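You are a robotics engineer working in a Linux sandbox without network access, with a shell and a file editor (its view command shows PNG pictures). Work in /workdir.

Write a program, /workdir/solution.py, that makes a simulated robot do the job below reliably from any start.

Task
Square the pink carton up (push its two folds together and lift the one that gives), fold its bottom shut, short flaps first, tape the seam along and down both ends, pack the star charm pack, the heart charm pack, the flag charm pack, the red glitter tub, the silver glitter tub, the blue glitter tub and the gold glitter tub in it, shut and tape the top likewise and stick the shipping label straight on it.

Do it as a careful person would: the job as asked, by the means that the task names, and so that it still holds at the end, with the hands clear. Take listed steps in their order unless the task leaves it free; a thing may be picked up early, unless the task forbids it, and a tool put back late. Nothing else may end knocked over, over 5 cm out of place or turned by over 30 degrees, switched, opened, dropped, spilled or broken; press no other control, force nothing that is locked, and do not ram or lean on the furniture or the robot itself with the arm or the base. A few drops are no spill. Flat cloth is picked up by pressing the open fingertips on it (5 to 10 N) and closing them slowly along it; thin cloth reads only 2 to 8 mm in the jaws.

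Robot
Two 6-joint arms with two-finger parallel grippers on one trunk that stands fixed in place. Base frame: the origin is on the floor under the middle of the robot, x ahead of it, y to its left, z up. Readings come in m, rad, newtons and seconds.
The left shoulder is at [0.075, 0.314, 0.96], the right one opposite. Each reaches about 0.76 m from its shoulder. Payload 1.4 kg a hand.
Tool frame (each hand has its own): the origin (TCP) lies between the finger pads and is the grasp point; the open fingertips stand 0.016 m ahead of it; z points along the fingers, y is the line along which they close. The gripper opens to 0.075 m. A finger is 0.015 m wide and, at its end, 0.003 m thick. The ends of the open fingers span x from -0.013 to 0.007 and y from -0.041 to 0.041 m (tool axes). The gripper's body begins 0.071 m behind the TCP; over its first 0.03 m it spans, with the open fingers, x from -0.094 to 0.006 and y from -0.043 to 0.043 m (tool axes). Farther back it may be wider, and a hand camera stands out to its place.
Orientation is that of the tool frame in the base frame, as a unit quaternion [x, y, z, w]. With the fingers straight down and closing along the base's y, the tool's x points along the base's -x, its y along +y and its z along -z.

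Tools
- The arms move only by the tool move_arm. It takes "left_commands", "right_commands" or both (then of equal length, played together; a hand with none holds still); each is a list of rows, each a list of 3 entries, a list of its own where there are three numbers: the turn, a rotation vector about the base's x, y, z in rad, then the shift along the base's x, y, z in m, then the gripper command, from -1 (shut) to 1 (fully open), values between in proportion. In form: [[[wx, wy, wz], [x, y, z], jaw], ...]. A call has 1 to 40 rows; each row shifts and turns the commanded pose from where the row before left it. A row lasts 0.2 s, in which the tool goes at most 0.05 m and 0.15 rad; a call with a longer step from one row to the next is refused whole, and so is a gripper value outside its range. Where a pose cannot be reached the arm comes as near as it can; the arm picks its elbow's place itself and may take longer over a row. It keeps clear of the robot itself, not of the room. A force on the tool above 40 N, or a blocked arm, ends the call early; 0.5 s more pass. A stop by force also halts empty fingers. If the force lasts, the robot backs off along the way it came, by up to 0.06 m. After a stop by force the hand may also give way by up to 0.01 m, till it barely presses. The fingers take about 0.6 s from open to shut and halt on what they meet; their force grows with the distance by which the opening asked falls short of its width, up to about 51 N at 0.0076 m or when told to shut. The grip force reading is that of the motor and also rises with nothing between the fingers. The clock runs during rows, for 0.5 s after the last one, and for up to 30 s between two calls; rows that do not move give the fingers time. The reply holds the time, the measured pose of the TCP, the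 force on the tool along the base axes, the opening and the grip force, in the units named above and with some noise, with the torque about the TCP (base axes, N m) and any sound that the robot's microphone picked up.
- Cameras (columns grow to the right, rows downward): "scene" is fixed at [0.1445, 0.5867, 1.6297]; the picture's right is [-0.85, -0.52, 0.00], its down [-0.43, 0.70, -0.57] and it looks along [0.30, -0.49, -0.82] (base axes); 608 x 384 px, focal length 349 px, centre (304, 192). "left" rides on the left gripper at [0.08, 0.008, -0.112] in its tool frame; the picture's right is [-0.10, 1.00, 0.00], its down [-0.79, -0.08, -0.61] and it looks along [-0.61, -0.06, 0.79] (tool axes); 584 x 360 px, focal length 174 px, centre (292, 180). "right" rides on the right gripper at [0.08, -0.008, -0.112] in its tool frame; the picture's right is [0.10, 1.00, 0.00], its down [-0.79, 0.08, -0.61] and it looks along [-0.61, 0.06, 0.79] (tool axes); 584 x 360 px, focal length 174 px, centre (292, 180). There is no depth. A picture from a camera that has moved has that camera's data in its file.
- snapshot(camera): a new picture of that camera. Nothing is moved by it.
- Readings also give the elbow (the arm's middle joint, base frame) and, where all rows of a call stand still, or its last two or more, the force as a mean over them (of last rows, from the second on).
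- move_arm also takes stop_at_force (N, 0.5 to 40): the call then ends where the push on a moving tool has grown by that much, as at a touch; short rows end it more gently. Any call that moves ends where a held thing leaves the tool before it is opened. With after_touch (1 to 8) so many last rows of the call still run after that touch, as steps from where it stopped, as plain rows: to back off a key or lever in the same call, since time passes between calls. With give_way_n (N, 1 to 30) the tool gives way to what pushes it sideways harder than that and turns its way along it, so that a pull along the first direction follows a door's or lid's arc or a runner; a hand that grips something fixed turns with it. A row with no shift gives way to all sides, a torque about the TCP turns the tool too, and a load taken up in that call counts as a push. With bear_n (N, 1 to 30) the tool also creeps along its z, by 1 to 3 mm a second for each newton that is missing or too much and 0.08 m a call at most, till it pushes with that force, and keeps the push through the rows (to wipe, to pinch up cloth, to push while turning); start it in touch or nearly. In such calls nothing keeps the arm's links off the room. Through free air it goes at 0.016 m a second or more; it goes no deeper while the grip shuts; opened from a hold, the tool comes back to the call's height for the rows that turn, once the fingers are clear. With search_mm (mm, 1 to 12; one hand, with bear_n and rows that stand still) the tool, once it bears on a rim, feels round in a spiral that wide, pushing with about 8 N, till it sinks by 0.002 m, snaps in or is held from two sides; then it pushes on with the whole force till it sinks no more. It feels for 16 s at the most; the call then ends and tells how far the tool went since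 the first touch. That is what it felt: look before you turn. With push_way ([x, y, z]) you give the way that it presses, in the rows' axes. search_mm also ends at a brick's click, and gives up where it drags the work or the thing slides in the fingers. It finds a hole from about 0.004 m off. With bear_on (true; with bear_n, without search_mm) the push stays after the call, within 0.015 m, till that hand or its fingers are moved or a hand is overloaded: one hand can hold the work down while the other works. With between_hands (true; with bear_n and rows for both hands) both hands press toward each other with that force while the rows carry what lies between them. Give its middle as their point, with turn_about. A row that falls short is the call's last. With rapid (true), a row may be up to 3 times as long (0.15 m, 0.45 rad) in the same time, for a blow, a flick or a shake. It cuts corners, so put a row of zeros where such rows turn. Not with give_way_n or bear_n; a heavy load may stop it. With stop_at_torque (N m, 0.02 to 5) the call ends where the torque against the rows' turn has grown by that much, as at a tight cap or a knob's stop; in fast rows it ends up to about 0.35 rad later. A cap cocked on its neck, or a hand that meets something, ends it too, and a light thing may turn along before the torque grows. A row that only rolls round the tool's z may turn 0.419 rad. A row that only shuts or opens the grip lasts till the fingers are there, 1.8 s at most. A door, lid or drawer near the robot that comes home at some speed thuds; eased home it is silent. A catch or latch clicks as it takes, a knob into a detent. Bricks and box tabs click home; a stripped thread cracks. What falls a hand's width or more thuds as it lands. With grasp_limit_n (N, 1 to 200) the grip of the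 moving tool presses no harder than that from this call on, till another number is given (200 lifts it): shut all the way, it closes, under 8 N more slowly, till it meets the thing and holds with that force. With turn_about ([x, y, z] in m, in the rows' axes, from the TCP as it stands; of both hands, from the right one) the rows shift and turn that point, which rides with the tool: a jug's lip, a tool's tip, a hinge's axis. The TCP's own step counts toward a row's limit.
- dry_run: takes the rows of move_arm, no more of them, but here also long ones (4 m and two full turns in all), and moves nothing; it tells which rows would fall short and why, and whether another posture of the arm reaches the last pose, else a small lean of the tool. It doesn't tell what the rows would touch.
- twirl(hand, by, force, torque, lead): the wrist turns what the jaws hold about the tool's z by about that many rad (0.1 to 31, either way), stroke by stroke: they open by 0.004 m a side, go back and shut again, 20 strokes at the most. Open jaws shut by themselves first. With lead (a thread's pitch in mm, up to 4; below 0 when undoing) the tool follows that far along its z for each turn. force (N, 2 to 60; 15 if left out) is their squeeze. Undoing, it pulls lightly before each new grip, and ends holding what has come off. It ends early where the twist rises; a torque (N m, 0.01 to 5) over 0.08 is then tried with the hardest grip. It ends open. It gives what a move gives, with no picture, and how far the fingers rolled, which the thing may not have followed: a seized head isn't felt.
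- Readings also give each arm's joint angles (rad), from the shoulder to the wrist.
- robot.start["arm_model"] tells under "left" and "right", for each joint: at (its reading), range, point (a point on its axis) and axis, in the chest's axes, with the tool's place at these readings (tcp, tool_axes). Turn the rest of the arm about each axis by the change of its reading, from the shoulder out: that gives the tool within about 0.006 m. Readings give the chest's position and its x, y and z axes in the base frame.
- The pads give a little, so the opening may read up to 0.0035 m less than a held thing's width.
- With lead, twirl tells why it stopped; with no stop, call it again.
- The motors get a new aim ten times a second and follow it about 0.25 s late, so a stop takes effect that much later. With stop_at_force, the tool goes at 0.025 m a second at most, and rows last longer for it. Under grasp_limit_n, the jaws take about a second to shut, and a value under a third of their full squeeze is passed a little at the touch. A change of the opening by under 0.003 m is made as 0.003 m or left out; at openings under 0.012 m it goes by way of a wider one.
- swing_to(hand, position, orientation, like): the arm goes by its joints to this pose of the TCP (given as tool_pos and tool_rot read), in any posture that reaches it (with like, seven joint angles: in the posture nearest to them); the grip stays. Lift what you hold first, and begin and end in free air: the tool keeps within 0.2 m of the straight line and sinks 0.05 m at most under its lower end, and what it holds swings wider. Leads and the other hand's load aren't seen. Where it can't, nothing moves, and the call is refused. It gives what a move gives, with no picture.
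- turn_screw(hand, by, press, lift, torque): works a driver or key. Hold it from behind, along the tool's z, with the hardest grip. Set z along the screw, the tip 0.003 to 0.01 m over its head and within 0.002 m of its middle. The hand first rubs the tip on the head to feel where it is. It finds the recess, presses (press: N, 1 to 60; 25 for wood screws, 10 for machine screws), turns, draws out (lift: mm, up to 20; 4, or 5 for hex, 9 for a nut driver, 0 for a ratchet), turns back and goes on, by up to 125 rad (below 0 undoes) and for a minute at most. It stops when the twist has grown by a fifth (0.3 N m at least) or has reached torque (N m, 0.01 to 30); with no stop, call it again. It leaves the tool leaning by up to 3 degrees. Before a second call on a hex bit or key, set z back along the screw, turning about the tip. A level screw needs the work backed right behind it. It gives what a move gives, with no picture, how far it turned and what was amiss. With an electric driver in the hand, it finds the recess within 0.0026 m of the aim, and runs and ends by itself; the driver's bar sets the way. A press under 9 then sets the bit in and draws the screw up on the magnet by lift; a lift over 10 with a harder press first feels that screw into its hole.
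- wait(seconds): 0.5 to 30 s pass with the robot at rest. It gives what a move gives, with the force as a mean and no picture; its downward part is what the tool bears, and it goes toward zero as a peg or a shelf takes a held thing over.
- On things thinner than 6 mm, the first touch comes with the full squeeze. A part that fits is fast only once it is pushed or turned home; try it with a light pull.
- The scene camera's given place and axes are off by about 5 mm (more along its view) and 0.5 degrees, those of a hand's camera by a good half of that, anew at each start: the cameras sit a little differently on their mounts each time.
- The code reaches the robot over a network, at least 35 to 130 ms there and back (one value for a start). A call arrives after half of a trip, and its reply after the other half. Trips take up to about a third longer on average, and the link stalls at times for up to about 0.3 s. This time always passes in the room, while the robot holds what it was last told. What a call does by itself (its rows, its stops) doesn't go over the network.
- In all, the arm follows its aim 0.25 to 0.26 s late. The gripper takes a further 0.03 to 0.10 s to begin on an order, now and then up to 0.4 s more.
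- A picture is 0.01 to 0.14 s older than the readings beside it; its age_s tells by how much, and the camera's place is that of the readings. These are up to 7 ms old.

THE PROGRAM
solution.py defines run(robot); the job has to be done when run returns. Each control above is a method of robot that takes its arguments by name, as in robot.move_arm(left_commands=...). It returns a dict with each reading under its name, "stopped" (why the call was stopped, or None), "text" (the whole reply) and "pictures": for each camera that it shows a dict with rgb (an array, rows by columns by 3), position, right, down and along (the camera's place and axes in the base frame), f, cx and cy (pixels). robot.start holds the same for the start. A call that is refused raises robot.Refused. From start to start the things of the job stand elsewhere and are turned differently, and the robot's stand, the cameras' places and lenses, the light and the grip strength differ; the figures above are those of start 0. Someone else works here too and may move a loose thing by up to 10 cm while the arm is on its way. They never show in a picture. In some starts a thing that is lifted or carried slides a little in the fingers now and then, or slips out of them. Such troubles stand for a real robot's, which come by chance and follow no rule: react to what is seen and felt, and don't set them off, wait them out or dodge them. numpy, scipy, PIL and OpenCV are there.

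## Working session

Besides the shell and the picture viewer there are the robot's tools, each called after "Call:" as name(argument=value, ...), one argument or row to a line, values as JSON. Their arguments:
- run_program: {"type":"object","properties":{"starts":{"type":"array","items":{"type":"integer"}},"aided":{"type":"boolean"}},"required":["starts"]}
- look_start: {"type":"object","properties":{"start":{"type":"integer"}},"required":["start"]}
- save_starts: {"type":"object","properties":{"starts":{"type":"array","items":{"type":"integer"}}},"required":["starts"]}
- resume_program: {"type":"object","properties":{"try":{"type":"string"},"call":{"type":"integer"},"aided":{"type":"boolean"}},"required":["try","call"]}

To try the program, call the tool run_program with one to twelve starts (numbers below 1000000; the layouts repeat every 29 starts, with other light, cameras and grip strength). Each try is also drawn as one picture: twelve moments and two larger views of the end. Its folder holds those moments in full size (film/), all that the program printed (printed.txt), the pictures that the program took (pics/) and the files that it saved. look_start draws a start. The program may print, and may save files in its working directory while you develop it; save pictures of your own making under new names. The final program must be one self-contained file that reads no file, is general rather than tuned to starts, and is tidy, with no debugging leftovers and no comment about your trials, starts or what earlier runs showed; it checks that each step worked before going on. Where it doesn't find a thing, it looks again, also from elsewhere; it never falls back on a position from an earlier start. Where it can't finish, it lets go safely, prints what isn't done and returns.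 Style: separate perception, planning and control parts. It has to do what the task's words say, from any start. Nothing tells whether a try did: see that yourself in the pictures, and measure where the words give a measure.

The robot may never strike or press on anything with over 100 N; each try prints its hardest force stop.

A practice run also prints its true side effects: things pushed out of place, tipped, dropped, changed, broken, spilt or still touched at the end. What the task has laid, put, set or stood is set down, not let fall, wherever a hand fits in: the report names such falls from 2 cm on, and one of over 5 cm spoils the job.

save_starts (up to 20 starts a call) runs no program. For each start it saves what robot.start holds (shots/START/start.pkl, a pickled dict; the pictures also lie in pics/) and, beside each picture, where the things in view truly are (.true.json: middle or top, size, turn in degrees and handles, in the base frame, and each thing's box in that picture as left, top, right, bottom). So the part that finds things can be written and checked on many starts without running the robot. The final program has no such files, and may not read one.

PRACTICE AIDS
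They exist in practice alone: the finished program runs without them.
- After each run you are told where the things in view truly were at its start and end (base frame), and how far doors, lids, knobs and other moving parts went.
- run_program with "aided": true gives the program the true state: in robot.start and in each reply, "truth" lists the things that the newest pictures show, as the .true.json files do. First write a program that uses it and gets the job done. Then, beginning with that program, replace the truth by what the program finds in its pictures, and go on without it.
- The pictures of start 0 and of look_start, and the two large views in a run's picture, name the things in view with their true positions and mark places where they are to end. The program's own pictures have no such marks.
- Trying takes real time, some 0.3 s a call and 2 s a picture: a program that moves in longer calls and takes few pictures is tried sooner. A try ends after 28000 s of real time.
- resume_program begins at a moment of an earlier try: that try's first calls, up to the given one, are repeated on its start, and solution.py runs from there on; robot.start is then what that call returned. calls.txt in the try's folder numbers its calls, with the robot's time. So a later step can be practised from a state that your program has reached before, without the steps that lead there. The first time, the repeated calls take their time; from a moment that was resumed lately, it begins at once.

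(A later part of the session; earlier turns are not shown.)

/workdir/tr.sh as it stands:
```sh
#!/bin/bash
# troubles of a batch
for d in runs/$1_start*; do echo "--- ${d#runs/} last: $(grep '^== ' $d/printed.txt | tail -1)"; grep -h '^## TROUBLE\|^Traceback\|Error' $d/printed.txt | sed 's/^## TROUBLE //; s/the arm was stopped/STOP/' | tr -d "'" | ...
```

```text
truly, at the start (base frame, m): pink carton middle [0.522, -0.22, 0.742], turned -83.0 degrees; star charm pack middle [0.531, -0.045, 0.753], turned 22.0 degrees; pink carton inside top [0.477, -0.225, 0.818], turned -83.0 degrees; heart charm pack middle [0.522, 0.032, 0.753], turned 82.0 degrees; flag charm pack middle [0.6, 0.128, 0.753], turned 34.0 degrees; red glitter tub middle [0.361, -0.125, 0.758], turned 173.0 degrees; silver glitter tub middle [0.445, -0.056, 0.758], turned 117.0 degrees; blue glitter tub middle [0.426, 0.108, 0.758], turned -66.0 degrees; gold glitter tub middle [0.41, 0.025, 0.758], turned -115.0 degrees; shipping label middle [0.685, 0.062, 0.815], turned -101.0 degrees; pink carton left bottom flap middle [0.433, -0.195, 0.748], turned to 0.0 degrees (shut 90.0, open 0.0); pink carton front bottom flap middle [0.433, -0.231, 0.742], turned to 0.0 degrees (shut 90.0, open 0.0); pink carton left wall middle [0.518, -0.185, 0.748], turned to 2.0 degrees (shut 90.0, open 0.0); pink carton back bottom flap middle [0.451, -0.379, 0.751], turned to 0.0 degrees (shut 90.0, open 0.0); pink carton back wall middle [0.539, -0.369, 0.751], turned to 178.0 degrees (shut 90.0, open 0.0); ball of twine middle [0.5, 0.25, 0.775], turned 40.0 degrees
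truly, at the end (base frame, m): pink carton middle [0.506, -0.068, 0.792], turned 16.0 degrees; shipping label middle [0.685, 0.062, 0.815], turned -101.0 degrees; pink carton left top flap middle [0.455, -0.162, 0.847], turned to 78.6 degrees (shut 90.0, open 0.0); pink carton left wall middle [0.419, -0.172, 0.792], turned to 89.3 degrees (shut 90.0, open 0.0); ball of twine middle [0.499, 0.25, 0.775], turned 40.0 degrees; pink carton back top flap middle [0.548, -0.215, 0.881], turned to 2.3 degrees (shut 90.0, open 0.0); blue tape gun middle [0.419, -0.692, 0.769], turned 15.0 degrees; pink carton back wall middle [0.549, -0.216, 0.792], turned to 90.7 degrees (shut 90.0, open 0.0); pink carton front top flap middle [0.508, -0.075, 0.881], turned to 10.7 degrees (shut 90.0, open 0.0); pink carton right top flap middle [0.6, -0.122, 0.851], turned to 71.9 degrees (shut 90.0, open 0.0)
truly, parts that move: pink carton left bottom flap turns from 90 (shut) to 0 (open) degrees: 0 at the start, 0 to 133.2 on the way, 89.7 at the end; pink carton front bottom flap turns from 90 (shut) to 0 (open) degrees: 0 at the start, -7.9 to 90.3 on the way, 90 at the end; pink carton left wall turns from 90 (shut) to 0 (open) degrees: 2 at the start, 2 to 135 on the way, 89.3 at the end; pink carton back bottom flap turns from 90 (shut) to 0 (open) degrees: 0 at the start, -39.5 to 90.3 on the way, 90 at the end; pink carton back wall turns from 90 (shut) to 0 (open) degrees: 178 at the start, 45 to 178 on the way, 90.7 at the end; pink carton back top flap turns from 90 (shut) to 0 (open) degrees: 0 at the start, -41.4 to 10.6 on the way, 2.3 at the end; pink carton front top flap turns from 90 (shut) to 0 (open) degrees: 0 at the start, 0 to 37 on the way, 10.7 at the end; pink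 carton left top flap turns from 90 (shut) to 0 (open) degrees: 0 at the start, -67 to 128.6 on the way, 78.6 at the end
                                                                                                                                                                                                                                                                                                                                                                                                                                                                                                                                                                                                                                                                                                                                                                                                                                                                                                                                                                                                                                                                                                                                                                                                                                                                                                                                                                                                                                                                                                                                                                                                                                                                                                                                                                                                                                                                                                                                                                                                                                                                                                                                                                                                                                                                                                                                                                       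                                                                                                                                                                                                                           .

start 20: the program ran to its end; ended at 1278 s after 1184 calls; force stops 0; side effects: none; picture: runs/059_start20/film.png
truly, at the start (base frame, m): pink carton middle [0.536, -0.272, 0.742], turned -87.0 degrees; star charm pack middle [0.412, 0.111, 0.753], turned -168.0 degrees; pink carton inside top [0.491, -0.275, 0.818], turned -87.0 degrees; heart charm pack middle [0.719, 0.087, 0.753], turned -179.0 degrees; flag charm pack middle [0.586, -0.079, 0.753], turned 11.0 degrees; red glitter tub middle [0.412, -0.002, 0.758], turned 93.0 degrees; silver glitter tub middle [0.402, 0.197, 0.758], turned -94.0 degrees; blue glitter tub middle [0.548, 0.104, 0.758], turned -16.0 degrees; gold glitter tub middle [0.495, -0.049, 0.758], turned -108.0 degrees; shipping label middle [0.689, -0.021, 0.815], turned -96.0 degrees; pink carton left bottom flap middle [0.449, -0.241, 0.748], turned to 0.0 degrees (shut 90.0, open 0.0); pink carton front bottom flap middle [0.447, -0.277, 0.742], turned to 0.0 degrees (shut 90.0, open 0.0); ball of twine middle [0.5, 0.25, 0.775], turned 40.0 degrees; pink carton left wall middle [0.534, -0.237, 0.748], turned to 2.0 degrees (shut 90.0, open 0.0); pink carton back bottom flap middle [0.454, -0.426, 0.751], turned to 0.0 degrees (shut 90.0, open 0.0); pink carton left top flap middle [0.619, -0.233, 0.748], turned to 0.0 degrees (shut 90.0, open 0.0)
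truly, at the end (base frame, m): pink carton middle [0.555, -0.101, 0.792], turned -39.0 degrees; shipping label middle [0.689, -0.021, 0.815], turned -96.0 degrees; pink carton back wall middle [0.462, -0.223, 0.792], turned to 91.4 degrees (shut 90.0, open 0.0); pink carton back top flap middle [0.485, -0.194, 0.843], turned to 90.0 degrees (shut 90.0, open 0.0); ball of twine middle [0.5, 0.25, 0.775], turned 40.0 degrees; pink carton right top flap middle [0.565, -0.209, 0.839], turned to 89.7 degrees (shut 90.0, open 0.0); blue tape gun middle [0.423, -0.701, 0.769], turned 26.0 degrees; pink carton left top flap middle [0.451, -0.116, 0.839], turned to 89.7 degrees (shut 90.0, open 0.0); pink carton front top flap middle [0.531, -0.131, 0.843], turned to 90.0 degrees (shut 90.0, open 0.0); pink carton right wall middle [0.596, -0.232, 0.792], turned to 88.6 degrees (shut 90.0, open 0.0); pink carton left wall middle [0.421, -0.093, 0.792], turned to 88.6 degrees (shut 90.0, open 0.0)
truly, parts that move: pink carton left bottom flap turns from 90 (shut) to 0 (open) degrees: 0 at the start, 0 to 132.5 on the way, 89.7 at the end; pink carton front bottom flap turns from 90 (shut) to 0 (open) degrees: 0 at the start, -6.9 to 90.3 on the way, 89.9 at the end; pink carton left wall turns from 90 (shut) to 0 (open) degrees: 2 at the start, 2 to 135.1 on the way, 88.6 at the end; pink carton back bottom flap turns from 90 (shut) to 0 (open) degrees: 0 at the start, -38 to 90.3 on the way, 89.9 at the end; pink carton left top flap turns from 90 (shut) to 0 (open) degrees: 0 at the start, -57.7 to 125.1 on the way, 89.7 at the end; pink carton right bottom flap turns from 90 (shut) to 0 (open) degrees: -0 at the start, -0 to 134.9 on the way, 89.7 at the end; pink carton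 back wall turns from 90 (shut) to 0 (open) degrees: 178 at the start, 45 to 178 on the way, 91.4 at the end; pink carton right wall turns from 90 (shut) to 0 (open) degrees: 2 at the start, 2 to 135.1 on the way, 88.6 at the end
                                                                                                                                                                                                                                                                                                                                                                                                                                                                                                                                                                                                                                                                                                                                                                                                                                                                                                                                                                                                                                                                                                                                                                                                                                                                                                                                                                                                                                                                                                                                                                                                                                                                                                                                                                                                                                                                                                                                                                                                                                                                                                                                                                                                                                                          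                                                                                                                                                                                                                                                                                                                                        .

start 22: the program ran to its end; ended at 1092 s after 973 calls; force stops 0; side effects: none; picture: runs/059_start22/film.png
truly, at the start (base frame, m): star charm pack middle [0.5, 0.099, 0.753], turned -115.0 degrees; pink carton inside top [0.453, -0.149, 0.818], turned -90.0 degrees; heart charm pack middle [0.431, 0.231, 0.753], turned 111.0 degrees; flag charm pack middle [0.583, 0.143, 0.753], turned -34.0 degrees; red glitter tub middle [0.352, 0.003, 0.758], turned 163.0 degrees; silver glitter tub middle [0.547, 0.015, 0.758], turned -81.0 degrees; blue glitter tub middle [0.429, 0.012, 0.758], turned -101.0 degrees; gold glitter tub middle [0.4, 0.141, 0.758], turned 147.0 degrees; shipping label middle [0.667, 0.192, 0.815], turned -96.0 degrees; pink carton left bottom flap middle [0.413, -0.114, 0.748], turned to 0.0 degrees (shut 90.0, open 0.0); pink carton front bottom flap middle [0.408, -0.149, 0.742], turned to 0.0 degrees (shut 90.0, open 0.0); pink carton left wall middle [0.497, -0.114, 0.748], turned to 2.0 degrees (shut 90.0, open 0.0); pink carton back bottom flap middle [0.408, -0.299, 0.751], turned to 0.0 degrees (shut 90.0, open 0.0); ball of twine middle [0.5, 0.35, 0.775], turned 40.0 degrees; pink carton back wall middle [0.497, -0.299, 0.751], turned to 178.0 degrees (shut 90.0, open 0.0); pink carton left top flap middle [0.582, -0.115, 0.748], turned to 0.0 degrees (shut 90.0, open 0.0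)
truly, at the end (base frame, m): pink carton middle [0.557, -0.105, 0.792], turned -37.0 degrees; shipping label middle [0.667, 0.192, 0.815], turned -96.0 degrees; ball of twine middle [0.5, 0.35, 0.775], turned 40.0 degrees; pink carton back wall middle [0.467, -0.23, 0.792], turned to 90.8 degrees (shut 90.0, open 0.0); pink carton back top flap middle [0.49, -0.199, 0.843], turned to 90.3 degrees (shut 90.0, open 0.0); blue tape gun middle [0.551, -0.507, 0.769], turned 52.0 degrees; pink carton left top flap middle [0.453, -0.123, 0.839], turned to 90.0 degrees (shut 90.0, open 0.0); pink carton right top flap middle [0.571, -0.212, 0.839], turned to 90.0 degrees (shut 90.0, open 0.0); pink carton left wall middle [0.422, -0.101, 0.792], turned to 89.2 degrees (shut 90.0, open 0.0); pink carton front top flap middle [0.535, -0.136, 0.843], turned to 90.2 degrees (shut 90.0, open 0.0); pink carton right wall middle [0.602, -0.234, 0.792], turned to 89.2 degrees (shut 90.0, open 0.0); pen pot middle [0.49, -0.745, 0.789], turned 0.0 degrees
truly, parts that move: pink carton left bottom flap turns from 90 (shut) to 0 (open) degrees: 0 at the start, 0 to 129.4 on the way, 89.7 at the end; pink carton front bottom flap turns from 90 (shut) to 0 (open) degrees: 0 at the start, -4.2 to 90.3 on the way, 89.9 at the end; pink carton left wall turns from 90 (shut) to 0 (open) degrees: 2 at the start, 2 to 135 on the way, 89.2 at the end; pink carton back bottom flap turns from 90 (shut) to 0 (open) degrees: 0 at the start, -36.7 to 90.3 on the way, 89.9 at the end; pink carton back wall turns from 90 (shut) to 0 (open) degrees: 178 at the start, 45 to 178 on the way, 90.8 at the end; pink carton left top flap turns from 90 (shut) to 0 (open) degrees: 0 at the start, -66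 to 122.6 on the way, 90 at the end; pink carton back top flap turns from 90 (shut) to 0 (open) degrees: 0 at the start, -41.2 to 90.3 on the way, 90.3 at the end; pink carton front top flap turns from 90 (shut) to 0 (open) degrees: 0 at the start, -0.9 to 90.3 on the way, 90.2 at the end
                                                                                                                                                                                                                                                                                                                                                                                                                                                                                                                                                                                                                                                                                                                                                                                                                                                                                                                                                                                                                                                                                                                                                                                                                                                                                                                                                                                                                                                                                                                                                                                                                                                                                                                                                                                                                                                                                                                                                                                                                                                                                                                                                                                              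                                                                                                                                                                                                                                                                                                                                                                                                    .

start 24: the program ran to its end; ended at 257 s after 197 calls; force stops 0; side effects: none; picture: runs/059_start24/film.png
truly, at the start (base frame, m): pink carton middle [0.503, -0.235, 0.742], turned -92.0 degrees; star charm pack middle [0.467, -0.068, 0.753], turned 126.0 degrees; pink carton inside top [0.459, -0.233, 0.818], turned -92.0 degrees; heart charm pack middle [0.664, 0.197, 0.753], turned -180.0 degrees; flag charm pack middle [0.689, -0.104, 0.753], turned -167.0 degrees; red glitter tub middle [0.474, 0.106, 0.758], turned 125.0 degrees; silver glitter tub middle [0.51, 0.004, 0.758], turned 83.0 degrees; blue glitter tub middle [0.566, 0.092, 0.758], turned 156.0 degrees; gold glitter tub middle [0.618, 0.008, 0.758], turned -111.0 degrees; shipping label middle [0.723, 0.02, 0.815], turned -90.0 degrees; pink carton left bottom flap middle [0.419, -0.197, 0.748], turned to 0.0 degrees (shut 90.0, open 0.0); pink carton front bottom flap middle [0.414, -0.232, 0.742], turned to 0.0 degrees (shut 90.0, open 0.0); pink carton left wall middle [0.504, -0.2, 0.748], turned to 2.0 degrees (shut 90.0, open 0.0); ball of twine middle [0.55, 0.25, 0.775], turned 40.0 degrees; pink carton back bottom flap middle [0.409, -0.382, 0.751], turned to 0.0 degrees (shut 90.0, open 0.0); pink carton left top flap middle [0.589, -0.203, 0.748], turned to 0.0 degrees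 (shut 90.0, open 0.0)
truly, at the end (base frame, m): pink carton middle [0.579, -0.176, 0.899], turned 94.0 degrees; star charm pack middle [0.441, 0.217, 0.753], turned 126.0 degrees; pink carton inside top [0.494, -0.182, 0.924], turned 94.0 degrees; heart charm pack middle [0.653, 0.139, 0.753], turned 165.0 degrees; flag charm pack middle [0.519, 0.174, 0.753], turned -152.0 degrees; red glitter tub middle [0.474, 0.106, 0.758], turned 125.0 degrees; gold glitter tub middle [0.598, -0.046, 0.758], turned -94.0 degrees; shipping label middle [0.723, 0.02, 0.815], turned -90.0 degrees; pink carton left bottom flap middle [0.493, -0.279, 0.964], turned to 1.3 degrees (shut 90.0, open 0.0); pink carton left wall middle [0.513, -0.278, 0.881], turned to 78.7 degrees (shut 90.0, open 0.0); pink carton back bottom flap middle [0.401, -0.159, 0.946], turned to -13.7 degrees (shut 90.0, open 0.0); pink carton back wall middle [0.431, -0.157, 0.863], turned to 101.3 degrees (shut 90.0, open 0.0); pink carton left top flap middle [0.533, -0.277, 0.799], turned to 0.0 degrees (shut 90.0, open 0.0); pink carton front bottom flap middle [0.558, -0.177, 0.985], turned to 1.0 degrees (shut 90.0, open 0.0); ball of twine middle [0.55, 0.25, 0.775], turned 40.0 degrees; pink carton back top flap middle [0.452, -0.156, 0.777], turned to 0.0 degrees (shut 90.0, open 0.0)
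truly, parts that move: pink carton left bottom flap turns from 90 (shut) to 0 (open) degrees: 0 at the start, 0 to 3.3 on the way, 1.3 at the end; pink carton front bottom flap turns from 90 (shut) to 0 (open) degrees: 0 at the start, 0 to 1.1 on the way, 1 at the end; pink carton left wall turns from 90 (shut) to 0 (open) degrees: 2 at the start, 2 to 135 on the way, 78.7 at the end; pink carton back bottom flap turns from 90 (shut) to 0 (open) degrees: 0 at the start, -39.1 to 0 on the way, -13.7 at the end; pink carton left top flap turns from 90 (shut) to 0 (open) degrees: 0 at the start, 0 to 0 on the way, 0 at the end; pink carton back wall turns from 90 (shut) to 0 (open) degrees: 178 at the start, 45 to 178 on the way, 101.3 at the end; pink carton right wall turns from 90 (shut) to 0 (open) degrees: 2 at the start, 2 to 135 on the way, 78.7 at the end; pink carton front top flap turns from 90 (shut) to 0 (open) degrees: 0 at the start, 0 to 0 on the way, 0 at the end
                                                                                                                                                                                                                                                                                                                                                                                                                                                                                                                                                                                                                                                                                                                                                                                                                                                                                                                                                                                                                                                                                                                                                                                                                                                                                                                                                                                                                                                                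                                                                                                                                                                                                                                                                                                                                                                                                                                                                                                                                                                                                                                                                                                                                                                                                                                                                                                                                                                                                                                                                                                                                  .

start 28: the program ran to its end; ended at 201 s after 150 calls; force stops 3, the hardest at 52 N; side effects: none; picture: runs/059_start28/film.png
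truly, at the start (base frame, m): pink carton middle [0.4, -0.202, 0.742], turned -73.0 degrees; star charm pack middle [0.546, 0.03, 0.753], turned 164.0 degrees; pink carton inside top [0.358, -0.215, 0.818], turned -73.0 degrees; heart charm pack middle [0.442, 0.123, 0.753], turned -30.0 degrees; flag charm pack middle [0.542, 0.15, 0.753], turned 55.0 degrees; red glitter tub middle [0.354, 0.061, 0.758], turned -40.0 degrees; silver glitter tub middle [0.341, 0.167, 0.758], turned -77.0 degrees; blue glitter tub middle [0.359, -0.011, 0.758], turned 20.0 degrees; gold glitter tub middle [0.463, 0.045, 0.758], turned 47.0 degrees; shipping label middle [0.634, 0.146, 0.815], turned -87.0 degrees; pink carton left wall middle [0.39, -0.169, 0.748], turned to 2.0 degrees (shut 90.0, open 0.0); pink carton left bottom flap middle [0.309, -0.194, 0.748], turned to 0.0 degrees (shut 90.0, open 0.0); pink carton front bottom flap middle [0.316, -0.229, 0.742], turned to 0.0 degrees (shut 90.0, open 0.0); pink carton left top flap middle [0.471, -0.143, 0.748], turned to 0.0 degrees (shut 90.0, open 0.0); pink carton front top flap middle [0.485, -0.176, 0.742], turned to 0.0 degrees (shut 90.0, open 0.0); pink carton back wall middle [0.445, -0.345, 0.751], turned to 178.0 degrees (shut 90.0, open 0.0)
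truly, at the end (base frame, m): pink carton middle [0.4, -0.202, 0.742], turned -73.0 degrees; star charm pack middle [0.563, 0.245, 0.753], turned -151.0 degrees; pink carton inside top [0.358, -0.215, 0.818], turned -73.0 degrees; heart charm pack middle [0.442, 0.123, 0.753], turned -30.0 degrees; flag charm pack middle [0.542, 0.15, 0.753], turned 55.0 degrees; red glitter tub middle [0.354, 0.061, 0.758], turned -40.0 degrees; silver glitter tub middle [0.341, 0.167, 0.758], turned -77.0 degrees; blue glitter tub middle [0.483, 0.202, 0.758], turned 20.0 degrees; gold glitter tub middle [0.463, 0.045, 0.758], turned 47.0 degrees; shipping label middle [0.634, 0.146, 0.815], turned -87.0 degrees; pink carton back bottom flap middle [0.36, -0.372, 0.751], turned to 0.0 degrees (shut 90.0, open 0.0); pink carton right bottom flap middle [0.375, -0.404, 0.744], turned to -0.0 degrees (shut 90.0, open 0.0); pink carton back wall middle [0.445, -0.345, 0.751], turned to 178.0 degrees (shut 90.0, open 0.0); ball of twine middle [0.45, 0.3, 0.775], turned 40.0 degrees; pink carton front bottom flap middle [0.316, -0.229, 0.742], turned to 0.0 degrees (shut 90.0, open 0.0); pink carton left bottom flap middle [0.309, -0.194, 0.748], turned to 0.0 degrees (shut 90.0, open 0.0)
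truly, parts that move: pink carton left wall turns from 90 (shut) to 0 (open) degrees: 2 at the start, 2 to 2 on the way, 2 at the end; pink carton left bottom flap turns from 90 (shut) to 0 (open) degrees: 0 at the start, 0 to 0 on the way, 0 at the end; pink carton front bottom flap turns from 90 (shut) to 0 (open) degrees: 0 at the start, 0 to 0 on the way, 0 at the end; pink carton left top flap turns from 90 (shut) to 0 (open) degrees: 0 at the start, 0 to 0 on the way, 0 at the end; pink carton front top flap turns from 90 (shut) to 0 (open) degrees: 0 at the start, 0 to 0 on the way, 0 at the end; pink carton back wall turns from 90 (shut) to 0 (open) degrees: 178 at the start, 178 to 178 on the way, 178 at the end; pink carton back bottom flap turns from 90 (shut) to 0 (open) degrees: 0 at the start, 0 to 0 on the way, 0 at the end; pink carton right bottom flap turns from 90 (shut) to 0 (open) degrees: -0 at the start, -0 to -0 on the way, -0 at the end
                                                                                                                                                                                                                                                                                                                                                                                                                                                                                                                                                                                                                                                                                                                                                                                                                                                                                                                                                                                                                                                                                                                                                                                                                                                                                                                                                                                                                                                                              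                                                                                                                                                                                                                                                                                                                                                                                                                                                                                                                                                                                                                                                                                                                                                                                                                                                                                                                                                                                                                                                                                                                    .
```

```bash
cd /workdir; ./tr.sh 059 175
```

```text
--- 059_start0 last: == 26 smooth the label down: t=1402.7 call 1317
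call 248 t=299 start the bottoms first long flap: the long flap did not go in over the short ones [start_long_flap:154, expect:18]
call 778 t=923 start the tops first long flap: STOP: stopped in row 7 (right hand): the force on the tool passed its limit at 43 N (the readings are fro [start_long_flap:136, 
call 797 t=944 start the tops first long flap: STOP: stopped in row 7 (right hand): the force on the tool passed its limit at 42 N (the readings are fro [start_long_flap:136, 
call 972 t=1085 tape the top: the tape tore on the way [tape:130, lay_strip:125, expect:18]
call 1077 t=1180 tape the top: the tape tore on the way [tape:130, lay_strip:125, expect:18]
--- 059_start1 last: == 6 fold the bottom's short flaps: t=275.4 call 204
call 248 t=316 start the bottoms first long flap: the long flap did not go in over the short ones [start_long_flap:154, expect:18]
call 258 t=327 start the bottoms first long flap: the right hand cant reach where it has to go [start_long_flap:136, spread:119, go:19, travel:196, expect:18]
call 268 t=338 start the bottoms first long flap: the right hand cant reach where it has to go [start_long_flap:136, spread:119, go:19, travel:196, expect:18]
--- 059_start14 last: == 20 fold the top's short flaps: t=1021.7 call 866
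call 872 t=1030 start the tops first long flap: STOP: stopped in row 7 (right hand): the force on the tool passed its limit at 42 N (the readings are fro [start_long_flap:136,
call 891 t=1051 start the tops first long flap: STOP: stopped in row 7 (right hand): the force on the tool passed its limit at 42 N (the readings are fro [start_long_flap:136,
call 910 t=1071 start the tops first long flap: STOP: stopped in row 7 (right hand): the force on the tool passed its limit at 42 N (the readings are fro [start_long_flap:136,
--- 059_start18 last: == 3 make room: t=104.0 call 62
call 76 t=113 square the carton up: the fingers missed the cartons folds [square:48, expect:18]
call 95 t=131 square the carton up: STOP: stopped in row 4 (left hand): the force on the tool passed its limit at 44 N (the readings are from [square:40, move:130, play:153]
call 117 t=149 square the carton up: STOP: stopped in row 4 (left hand): the force on the tool passed its limit at 44 N (the readings are from [square:40, move:130, play:153]
--- 059_start19 last: == 21 start the top's first long flap: t=1076.9 call 930
call 135 t=184 square the carton up: the fingers missed the cartons folds [square:48, expect:18]
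call 159 t=207 square the carton up: the fingers missed the cartons folds [square:48, expect:18]
call 870 t=1024 start the tops first long flap: STOP: stopped in row 4 (right hand): the force on the tool passed its limit at 41 N (the readings are fro [start_long_flap:144,
call 948 t=1089 fold the tops long flaps: STOP: stopped in row 1 (right hand): the force on the tool passed its limit at 50 N (the readings are fro [fold_long_flaps:168, move:
call 977 t=1113 fold the tops long flaps: STOP: stopped in row 1 (left hand): the force on the tool passed its limit at 44 N (the readings are from [fold_long_flaps:168, move:
call 990 t=1126 fold the tops long flaps: the right hand cant reach where it has to go [fold_long_flaps:161, go:19, travel:196, expect:18]
--- 059_start20 last: == 22 fold the top's long flaps: t=1074.8 call 955
call 120 t=161 square the carton up: the fingers missed the cartons folds [square:48, expect:18]
call 1063 t=1160 tape the top: the tape tore on the way [tape:130, lay_strip:125, expect:18]
call 1168 t=1253 tape the top: the tape tore on the way [tape:130, lay_strip:125, expect:18]
call 1178 t=1268 tape the top: STOP: right hand out of reach, approached as far as the arm can [recover:66, let_go:61, put:246, let_go:34, move:130]
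--- 059_start22 last: == 22 fold the top's long flaps: t=1000.6 call 875
call 121 t=167 square the carton up: the fingers missed the cartons folds [square:48, expect:18]
call 927 t=1046 tape the top: STOP: left hand out of reach, approached as far as the arm can [tape:130, lay_strip:111, go_on:31, steady:83, move:130]
call 929 t=1046 tape the top: STOP: stopped in row 1 (left hand): the arm was blocked (arm near the other arm); the commanded pose is n [tape:130, lay_strip:111, go_on:31, ste
call 931 t=1047 tape the top: STOP: left hand out of reach, approached as far as the arm can [tape:130, lay_strip:111, go_on:31, steady:83, move:130]
call 933 t=1048 tape the top: STOP: left hand out of reach, approached as far as the arm can [tape:130, lay_strip:111, go_on:31, steady:83, move:130]
call 959 t=1075 tape the top: the right hand cant reach where it has to go [tape:130, lay_strip:106, prepare:57, take_for_taping:214, carry_to:250]
call 970 t=1086 tape the top: the right hand cant reach where it has to go [tape:130, lay_strip:106, prepare:57, take_for_taping:214, carry_to:250]
--- 059_start24 last: == 4 square the carton up: t=204.8 call 161
call 176 t=229 stand it bottom up: the carton is not seen as it should be [stand:79, carton:64, expect:18]
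call 185 t=240 stand it bottom up: the carton is not seen as it should be [recover:68, carton_anew:76, carton:64, expect:18]
call 194 t=251 stand it bottom up: the carton is not seen as it should be [recover:68, carton_anew:76, carton:64, expect:18]
--- 059_start28 last: == 3 make room: t=144.7 call 91
call 100 t=152 square the carton up: STOP: stopped in row 4 (left hand): the force on the tool passed its limit at 52 N (the readings are from [square:40, move:130, play:153]
call 122 t=173 square the carton up: STOP: stopped in row 4 (left hand): the force on the tool passed its limit at 47 N (the readings are from [square:40, move:130, play:153]
call 144 t=194 square the carton up: STOP: stopped in row 4 (left hand): the force on the tool passed its limit at 48 N (the readings are from [square:40, move:130, play:153]
--- 059_start6 last: == 3 make room: t=157.1 call 108
call 122 t=167 square the carton up: the fingers missed the cartons folds [square:48, expect:18]
call 146 t=188 square the carton up: the fingers missed the cartons folds [square:48, expect:18]
call 170 t=208 square the carton up: the fingers missed the cartons folds [square:48, expect:18]
--- 059_start7 last: == 26 smooth the label down: t=1313.7 call 1160
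call 353 t=400 tape the bottom: STOP: left hand out of reach, approached as far as the arm can [tape:130, lay_strip:111, go_on:31, steady:83, move:130]
call 355 t=402 tape the bottom: STOP: stopped in row 2 (left hand): the arm was blocked (arm near the other arm); the commanded pose is n [tape:130, lay_strip:111, go_on:31, s
call 357 t=402 tape the bottom: STOP: left hand out of reach, approached as far as the arm can [tape:130, lay_strip:111, go_on:31, steady:83, move:130]
call 359 t=403 tape the bottom: STOP: left hand out of reach, approached as far as the arm can [tape:130, lay_strip:111, go_on:31, steady:83, move:130]
call 436 t=480 tape the bottom: STOP: left hand out of reach, approached as far as the arm can [tape:130, lay_strip:111, go_on:31, steady:83, move:130]
call 700 t=820 pack 4 of the goods: the red glitter tub cant be reached [pack:54, stow:69, take:58, expect:18]
call 823 t=1021 start the tops first long flap: STOP: stopped in row 6 (right hand): the force on the tool passed its limit at 42 N (the readings are fro [start_long_flap:136,
call 842 t=1042 start the tops first long flap: STOP: stopped in row 7 (right hand): the force on the tool passed its limit at 40 N (the readings are fro [start_long_flap:136,
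--- 059_start8 last: == 6 fold the bottom's short flaps: t=269.2 call 199
call 243 t=308 start the bottoms first long flap: the carton is not seen as it should be [start_long_flap:153, carton:64, expect:18]
call 253 t=319 start the bottoms first long flap: the carton is not seen as it should be [recover:68, carton_anew:76, carton:64, expect:18]
call 263 t=331 start the bottoms first long flap: the carton is not seen as it should be [recover:68, carton_anew:76, carton:64, expect:18]
```

```bash
cd /workdir && for s in 6 18 28 19; do echo "--- $s"; awk '/== 3 make/{p=1} /== 4 sq/{p=0} p' runs/059_start$s/printed.txt | grep 'square:\|TROUBLE\|carton \[' | head -24 | cut -c1-175; done
```

```text
--- 6
[158] square:36 l(446,203,829) e(0,-1,-3) F(0,0,-3) w0 r(301,-420,980) e(1,0,0) F(2,-1,2) w50 | bw=178
   carton [30, 31, 32] (421,-184) y-90 l88 f(1,3,0,5) a0.92 n227 err(-4,1,0) 0.1 | C(425,-185,742) y-90 t0 bw=178
[163] square:39 l(426,-50,771) e(-2,1,-1) F(0,-1,2) w0 r(405,-452,789) e(-4,1,3) F(0,1,3) w50 | C(425,-185,742) y-90 t0 bw=178
[164] square:40 l(421,-47,751) e(-6,4,0) F(-10,15,25) w0 r(408,-451,768) e(-1,1,5) F(-1,-2,10) w49 | C(425,-185,742) y-90 t0 bw=178
[166] square:44 l(421,-47,752) e(0,1,1) F(-2,4,14) w0 r(408,-434,769) e(0,-6,-1) F(2,-5,1) w50 | C(425,-185,742) y-90 t0 bw=178
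[167] square:45 l(421,-48,752) e(-1,0,1) F(-6,11,11) w0 r(406,-418,775) e(-2,11,5) F(-2,-3,1) w50 | C(424,-165,742) y-90 t0 bw=178
## TROUBLE call 122 t=167 square the carton up: the fingers missed the carton's folds ['square:48', 'expect:18']
   carton [33, 34, 35] (421,-165) y-89 l89 f(-1,1,0,-1) a0.98 n274 err(-2,0,0) 0.2 | C(423,-165,742) y-89 t0 bw=178
   carton [33, 34, 35] (421,-165) y-89 l89 f(-1,1,-1,-1) a0.99 n275 err(-2,0,0) 0.2 | C(423,-165,742) y-89 t0 bw=178
   carton [33, 34, 35] (422,-157) y-88 l15 f(-1,1,0,0) a0.41 n108 err(-1,8,0) 0.7 | C(423,-165,742) y-89 t0 bw=178
   carton [33, 34, 35] (417,-246) y-62 l12 f(0,0,0,0) a0.05 n12 err(-6,-81,0) 27.4 | C(423,-165,742) y-89 t0 bw=178
   carton [33, 34, 35] (423,-169) y-88 l50 f(0,1,-1,0) a0.52 n124 err(0,-4,0) 0.7 | C(423,-165,742) y-89 t0 bw=178
   carton [33, 34, 35] (419,-175) y-88 l49 f(0,1,-1,0) a0.40 n94 err(-4,-10,0) 1.5 | C(423,-165,742) y-89 t0 bw=178
   carton [33, 34, 35] (421,-165) y-89 l88 f(0,2,0,0) a0.83 n220 err(-2,0,0) 0.0 | C(423,-165,742) y-89 t0 bw=178
   carton [33, 34, 35] (421,-165) y-89 l88 f(0,2,0,0) a0.83 n220 err(-2,0,0) 0.0 | C(423,-165,742) y-89 t0 bw=178
   carton [36, 37, 38] (423,-163) y-89 l89 f(-1,3,0,0) a0.99 n285 err(0,2,0) -0.0 | C(423,-165,742) y-89 t0 bw=178
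[179] square:36 l(346,-110,960) e(-3,1,2) F(-1,2,0) w0 r(348,-370,958) e(0,-2,-1) F(-2,2,-1) w50 | bw=178
   carton [39, 40, 41] (419,-163) y-89 l89 f(1,3,1,5) a0.92 n234 err(-4,2,0) -0.4 | C(423,-165,742) y-89 t0 bw=178
[184] square:39 l(423,-28,772) e(-3,0,-1) F(0,0,2) w0 r(410,-430,789) e(-2,1,3) F(0,1,1) w50 | C(423,-165,742) y-89 t0 bw=178
[185] square:40 l(417,-25,751) e(-9,3,0) F(-9,14,25) w0 r(412,-430,767) e(-1,1,5) F(-4,-1,13) w49 | C(423,-165,742) y-89 t0 bw=178
[187] square:44 l(417,-25,752) e(0,0,1) F(-2,4,14) w0 r(413,-417,768) e(1,-10,-2) F(-2,-11,13) w50 | C(423,-165,742) y-89 t0 bw=178
[188] square:45 l(416,-25,752) e(-1,0,1) F(-3,10,11) w0 r(410,-396,769) e(-2,10,-1) F(2,-5,0) w50 | C(422,-144,742) y-88 t0 bw=178
## TROUBLE call 146 t=188 square the carton up: the fingers missed the carton's folds ['square:48', 'expect:18']
   carton [42, 43, 44] (418,-143) y-88 l89 f(-2,4,0,-1) a0.99 n308 err(-3,0,0) 0.1 | C(421,-143,742) y-88 t0 bw=178
--- 18
[105] square:36 l(448,276,829) e(1,-1,-4) F(0,0,-1) w0 r(299,-420,980) e(-1,0,0) F(2,0,1) w50 | C(405,-112,742) y-87 t0 bw=178
   carton [23, 24, 25] (402,-110) y-86 l88 f(2,1,-1,5) a0.85 n192 err(-3,2,0) 0.6 | C(405,-112,742) y-87 t0 bw=178
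[110] square:39 l(404,25,772) e(-3,2,-1) F(0,1,2) w0 r(410,-378,789) e(-1,0,2) F(-1,0,1) w50 | C(405,-112,742) y-87 t0 bw=178
[111] square:40 l(398,26,751) e(-8,3,0) F(-14,18,31) w0 r(412,-379,767) e(1,0,4) F(-4,-3,13) w50 | C(405,-112,742) y-87 t0 bw=178
[112] square:44 l(398,27,751) e(0,1,1) F(-1,5,14) w0 r(411,-369,767) e(1,-15,-2) F(-2,-14,14) w50 | C(405,-112,742) y-87 t0 bw=178
[113] square:45 l(397,27,751) e(-1,0,0) F(-8,14,15) w0 r(409,-344,773) e(-1,10,4) F(0,-3,2) w50 | C(402,-92,742) y-87 t0 bw=178
## TROUBLE call 76 t=113 square the carton up: the fingers missed the carton's folds ['square:48', 'expect:18']
   carton [26, 27, 28] (400,-92) y-85 l89 f(-1,2,-1,0) a0.96 n292 err(0,1,0) 0.1 | C(400,-93,742) y-85 t0 bw=178
   carton [26, 27, 28] (400,-92) y-85 l89 f(-1,2,-1,0) a0.97 n292 err(0,1,0) 0.1 | C(400,-93,742) y-85 t0 bw=178
   carton [26, 27, 28] (398,-99) y-84 l-2 f(0,1,0,0) a0.49 n136 err(-2,-6,0) 0.9 | C(400,-93,742) y-85 t0 bw=178
   carton [26, 27, 28] (397,-99) y-84 l-2 f(0,1,0,0) a0.47 n130 err(-3,-6,0) 1.2 | C(400,-93,742) y-85 t0 bw=178
   carton [26, 27, 28] (399,-100) y-84 l42 f(0,1,0,0) a0.36 n96 err(-1,-7,0) 0.6 | C(400,-93,742) y-85 t0 bw=178
   carton [26, 27, 28] (398,-98) y-85 l54 f(0,1,-1,0) a0.46 n122 err(-2,-5,0) 0.3 | C(400,-93,742) y-85 t0 bw=178
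   carton [26, 27, 28] (400,-92) y-85 l89 f(-1,2,-1,0) a0.96 n290 err(0,1,0) 0.1 | C(400,-93,742) y-85 t0 bw=178
   carton [26, 27, 28] (400,-92) y-85 l89 f(-1,2,-1,0) a0.96 n290 err(0,1,0) 0.1 | C(400,-93,742) y-85 t0 bw=178
   carton [29, 30, 31] (401,-91) y-85 l89 f(-1,3,-1,1) a0.96 n268 err(1,2,0) 0.1 | C(400,-93,742) y-85 t0 bw=178
[124] square:36 l(328,-35,957) e(-4,3,-1) F(-3,3,-2) w0 r(330,-295,957) e(-3,0,-2) F(2,-2,2) w50 | bw=178
   carton [32, 33, 34] (398,-90) y-85 l89 f(0,4,-1,5) a0.82 n187 err(-2,3,0) -0.5 | C(400,-93,742) y-85 t0 bw=178
[129] square:39 l(398,45,771) e(-3,1,-1) F(0,-1,2) w0 r(414,-357,788) e(-3,0,1) F(0,0,2) w50 | C(400,-93,742) y-85 t0 bw=178
## TROUBLE call 95 t=131 square the carton up: the arm was stopped: stopped in row 4 (left hand): the force on the tool passed its limit at 44 N (the readings are from ['squar
[131] square:40 l(393,47,753) e(-1,1,-1) F(-2,1,2) w0 r(416,-357,769) e(0,0,0) F(2,-2,3) w50 | C(400,-93,742) y-85 t0 bw=178
   carton [35, 36, 37] (399,-92) y-85 l89 f(-2,4,-1,1) a0.97 n309 err(-1,1,0) 0.1 | C(400,-93,742) y-85 t0 bw=178
   carton [35, 36, 37] (399,-92) y-85 l89 f(-2,4,-1,1) a0.97 n309 err(-1,1,0) 0.1 | C(400,-93,742) y-85 t0 bw=178
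   carton [35, 36, 37] (397,-96) y-84 l-2 f(-1,4,0,1) a0.50 n135 err(-3,-3,0) 1.0 | C(400,-93,742) y-85 t0 bw=178
--- 28
[146] square:36 l(478,202,828) e(1,0,-4) F(0,0,-2) w0 r(299,-419,980) e(-1,1,0) F(3,-2,2) w50 | C(400,-202,742) y-73 t0 bw=178
   carton [27, 28, 29] (399,-203) y-73 l88 f(-3,4,-1,4) a0.80 n242 err(-1,-1,0) 0.3 | C(400,-202,742) y-73 t0 bw=178
[151] square:39 l(368,-70,773) e(-3,1,0) F(1,0,2) w0 r(469,-454,787) e(-2,1,2) F(0,1,1) w50 | C(400,-202,742) y-73 t0 bw=178
## TROUBLE call 100 t=152 square the carton up: the arm was stopped: stopped in row 4 (left hand): the force on the tool passed its limit at 52 N (the readings are from ['squa
[152] square:40 l(366,-67,755) e(-1,2,-2) F(-1,0,1) w0 r(470,-454,765) e(0,0,0) F(4,-2,-2) w50 | C(400,-202,742) y-73 t0 bw=178
   carton [30, 31, 32] (399,-201) y-72 l90 f(-2,1,0,0) a0.98 n284 err(-1,1,0) 0.5 | C(400,-202,742) y-73 t0 bw=178
   carton [30, 31, 32] (399,-201) y-72 l90 f(-2,1,0,0) a0.98 n284 err(-1,1,0) 0.5 | C(400,-202,742) y-73 t0 bw=178
   carton [30, 31, 32] (398,-203) y-72 l4 f(0,0,0,0) a0.33 n85 err(-2,-1,0) 0.8 | C(400,-202,742) y-73 t0 bw=178
   carton [30, 31, 32] (428,-292) y-71 l10 f(0,0,0,0) a0.28 n54 err(28,-90,0) 2.0 | C(400,-202,742) y-73 t0 bw=178
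   carton [30, 31, 32] (399,-211) y-72 l39 f(0,0,-2,-1) a0.51 n115 err(-1,-9,0) 1.1 | C(400,-202,742) y-73 t0 bw=178
   carton [30, 31, 32] (399,-213) y-72 l39 f(0,0,-2,-1) a0.52 n114 err(-1,-11,0) 1.1 | C(400,-202,742) y-73 t0 bw=178
   carton [30, 31, 32] (399,-201) y-72 l90 f(-2,1,0,0) a0.98 n281 err(-1,1,0) 0.5 | C(400,-202,742) y-73 t0 bw=178
   carton [30, 31, 32] (399,-201) y-72 l90 f(-2,1,0,0) a0.98 n281 err(-1,1,0) 0.5 | C(400,-202,742) y-73 t0 bw=178
   carton [33, 34, 35] (400,-203) y-72 l89 f(-3,3,0,2) a0.97 n320 err(0,-1,0) 0.6 | C(400,-202,742) y-73 t0 bw=178
[166] square:36 l(345,-144,958) e(-2,0,0) F(-3,5,-1) w0 r(347,-403,958) e(0,-2,1) F(-2,2,-1) w50 | bw=178
   carton [36, 37, 38] (397,-202) y-72 l89 f(-5,4,0,4) a0.81 n250 err(-3,0,0) 0.5 | C(400,-202,742) y-73 t0 bw=178
[171] square:39 l(371,-69,773) e(0,2,1) F(0,-1,2) w0 r(472,-455,788) e(0,0,3) F(0,0,2) w50 | C(400,-202,742) y-73 t0 bw=178
## TROUBLE call 122 t=173 square the carton up: the arm was stopped: stopped in row 4 (left hand): the force on the tool passed its limit at 47 N (the readings are from ['squa
[173] square:40 l(366,-66,754) e(-1,2,-2) F(-5,6,11) w0 r(471,-454,764) e(0,0,0) F(5,-5,1) w50 | C(400,-202,742) y-73 t0 bw=178
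   carton [39, 40, 41] (396,-201) y-72 l90 f(-4,3,-1,2) a0.98 n287 err(-4,1,0) 0.6 | C(400,-202,742) y-73 t0 bw=178
   carton [39, 40, 41] (396,-201) y-72 l90 f(-4,3,-1,2) a0.98 n287 err(-4,1,0) 0.6 | C(400,-202,742) y-73 t0 bw=178
   carton [39, 40, 41] (397,-203) y-72 l5 f(-3,3,0,2) a0.31 n82 err(-3,-1,0) 0.9 | C(400,-202,742) y-73 t0 bw=178
   carton [39, 40, 41] (426,-294) y-71 l10 f(-3,3,-1,2) a0.31 n62 err(26,-92,0) 2.1 | C(400,-202,742) y-73 t0 bw=178
   carton [39, 40, 41] (397,-212) y-72 l39 f(-3,3,-2,2) a0.52 n115 err(-3,-10,0) 1.3 | C(400,-202,742) y-73 t0 bw=178
--- 19
[175] square:36 l(406,190,829) e(0,2,-4) F(1,0,-3) w0 r(299,-419,979) e(-1,1,-1) F(0,0,-1) w50 | bw=178
   carton [31, 32, 33] (520,-221) y-83 l88 f(0,5,0,4) a0.94 n251 err(-2,-1,0) 0.2 | C(522,-220,742) y-83 t0 bw=178
[180] square:39 l(483,-86,772) e(0,3,-1) F(-3,1,2) w0 r(509,-483,788) e(-1,1,3) F(-1,1,2) w50 | C(522,-220,742) y-83 t0 bw=178
[182] square:40 l(479,-86,752) e(-4,3,2) F(-10,12,23) w0 r(510,-482,767) e(-1,3,6) F(3,-4,8) w50 | C(522,-220,742) y-83 t0 bw=178
[183] square:44 l(479,-86,753) e(0,0,1) F(-3,7,17) w0 r(507,-460,768) e(-1,1,-1) F(5,-6,2) w50 | C(523,-212,742) y-85 t0 bw=178
[184] square:45 l(477,-87,752) e(-2,-1,0) F(-5,15,18) w0 r(506,-451,769) e(-2,9,1) F(-1,-4,0) w50 | C(523,-202,742) y-85 t0 bw=178
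## TROUBLE call 135 t=184 square the carton up: the fingers missed the carton's folds ['square:48', 'expect:18']
   carton [34, 35, 36] (519,-201) y-86 l89 f(-1,2,0,0) a0.96 n261 err(-2,0,0) 0.2 | C(521,-201,742) y-86 t0 bw=178
   carton [34, 35, 36] (519,-201) y-86 l89 f(-1,2,0,0) a0.96 n261 err(-2,0,0) 0.3 | C(521,-201,742) y-86 t0 bw=178
   carton [34, 35, 36] (521,-208) y-85 l3 f(0,1,0,0) a0.53 n117 err(0,-7,0) 1.3 | C(521,-201,742) y-86 t0 bw=178
   carton [34, 35, 36] (484,-221) y-68 l31 f(0,0,0,0) a0.14 n31 err(-37,-20,0) 17.8 | C(521,-201,742) y-86 t0 bw=178
   carton [34, 35, 36] (519,-206) y-86 l46 f(0,1,-1,0) a0.50 n109 err(-2,-5,0) 0.2 | C(521,-201,742) y-86 t0 bw=178
   carton [34, 35, 36] (519,-206) y-86 l46 f(0,1,-1,0) a0.50 n109 err(-2,-5,0) 0.2 | C(521,-201,742) y-86 t0 bw=178
   carton [34, 35, 36] (519,-201) y-86 l89 f(-1,2,0,0) a0.96 n264 err(-2,0,0) 0.3 | C(521,-201,742) y-86 t0 bw=178
   carton [34, 35, 36] (519,-201) y-86 l89 f(-1,2,0,0) a0.96 n260 err(-2,0,0) 0.3 | C(521,-201,742) y-86 t0 bw=178
   carton [37, 38, 39] (520,-201) y-86 l89 f(-1,3,0,0) a0.96 n282 err(-1,0,0) 0.1 | C(521,-201,742) y-86 t0 bw=178
[198] square:36 l(433,-113,928) e(0,5,-2) F(-5,5,0) w0 r(450,-404,958) e(0,0,-1) F(-4,3,-2) w50 | C(521,-201,742) y-86 t0 bw=178
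   carton [40, 41, 42] (517,-200) y-86 l89 f(0,5,0,5) a0.89 n237 err(-4,1,0) 0.2 | C(521,-201,742) y-86 t0 bw=178
[202] square:39 l(486,-65,771) e(-4,2,-1) F(-2,2,3) w0 r(494,-464,786) e(-4,3,1) F(-2,0,2) w50 | C(521,-201,742) y-86 t0 bw=178
[204] square:40 l(484,-64,752) e(-6,4,1) F(-10,15,26) w0 r(497,-465,767) e(-1,2,5) F(-2,-1,9) w50 | C(521,-201,742) y-86 t0 bw=178
[206] square:44 l(484,-64,753) e(0,1,1) F(-4,6,17) w0 r(497,-454,768) e(1,-11,-1) F(1,-10,7) w50 | C(521,-201,742) y-86 t0 bw=178
[207] square:45 l(482,-65,753) e(-1,0,1) F(-4,12,17) w0 r(496,-433,770) e(0,10,1) F(-1,-2,1) w50 | C(522,-182,742) y-88 t0 bw=178
## TROUBLE call 159 t=207 square the carton up: the fingers missed the carton's folds ['square:48', 'expect:18']
   carton [43, 44, 45] (518,-181) y-88 l89 f(-1,4,0,1) a1.00 n289 err(-3,1,0) 0.2 | C(521,-182,742) y-88 t0 bw=178
```

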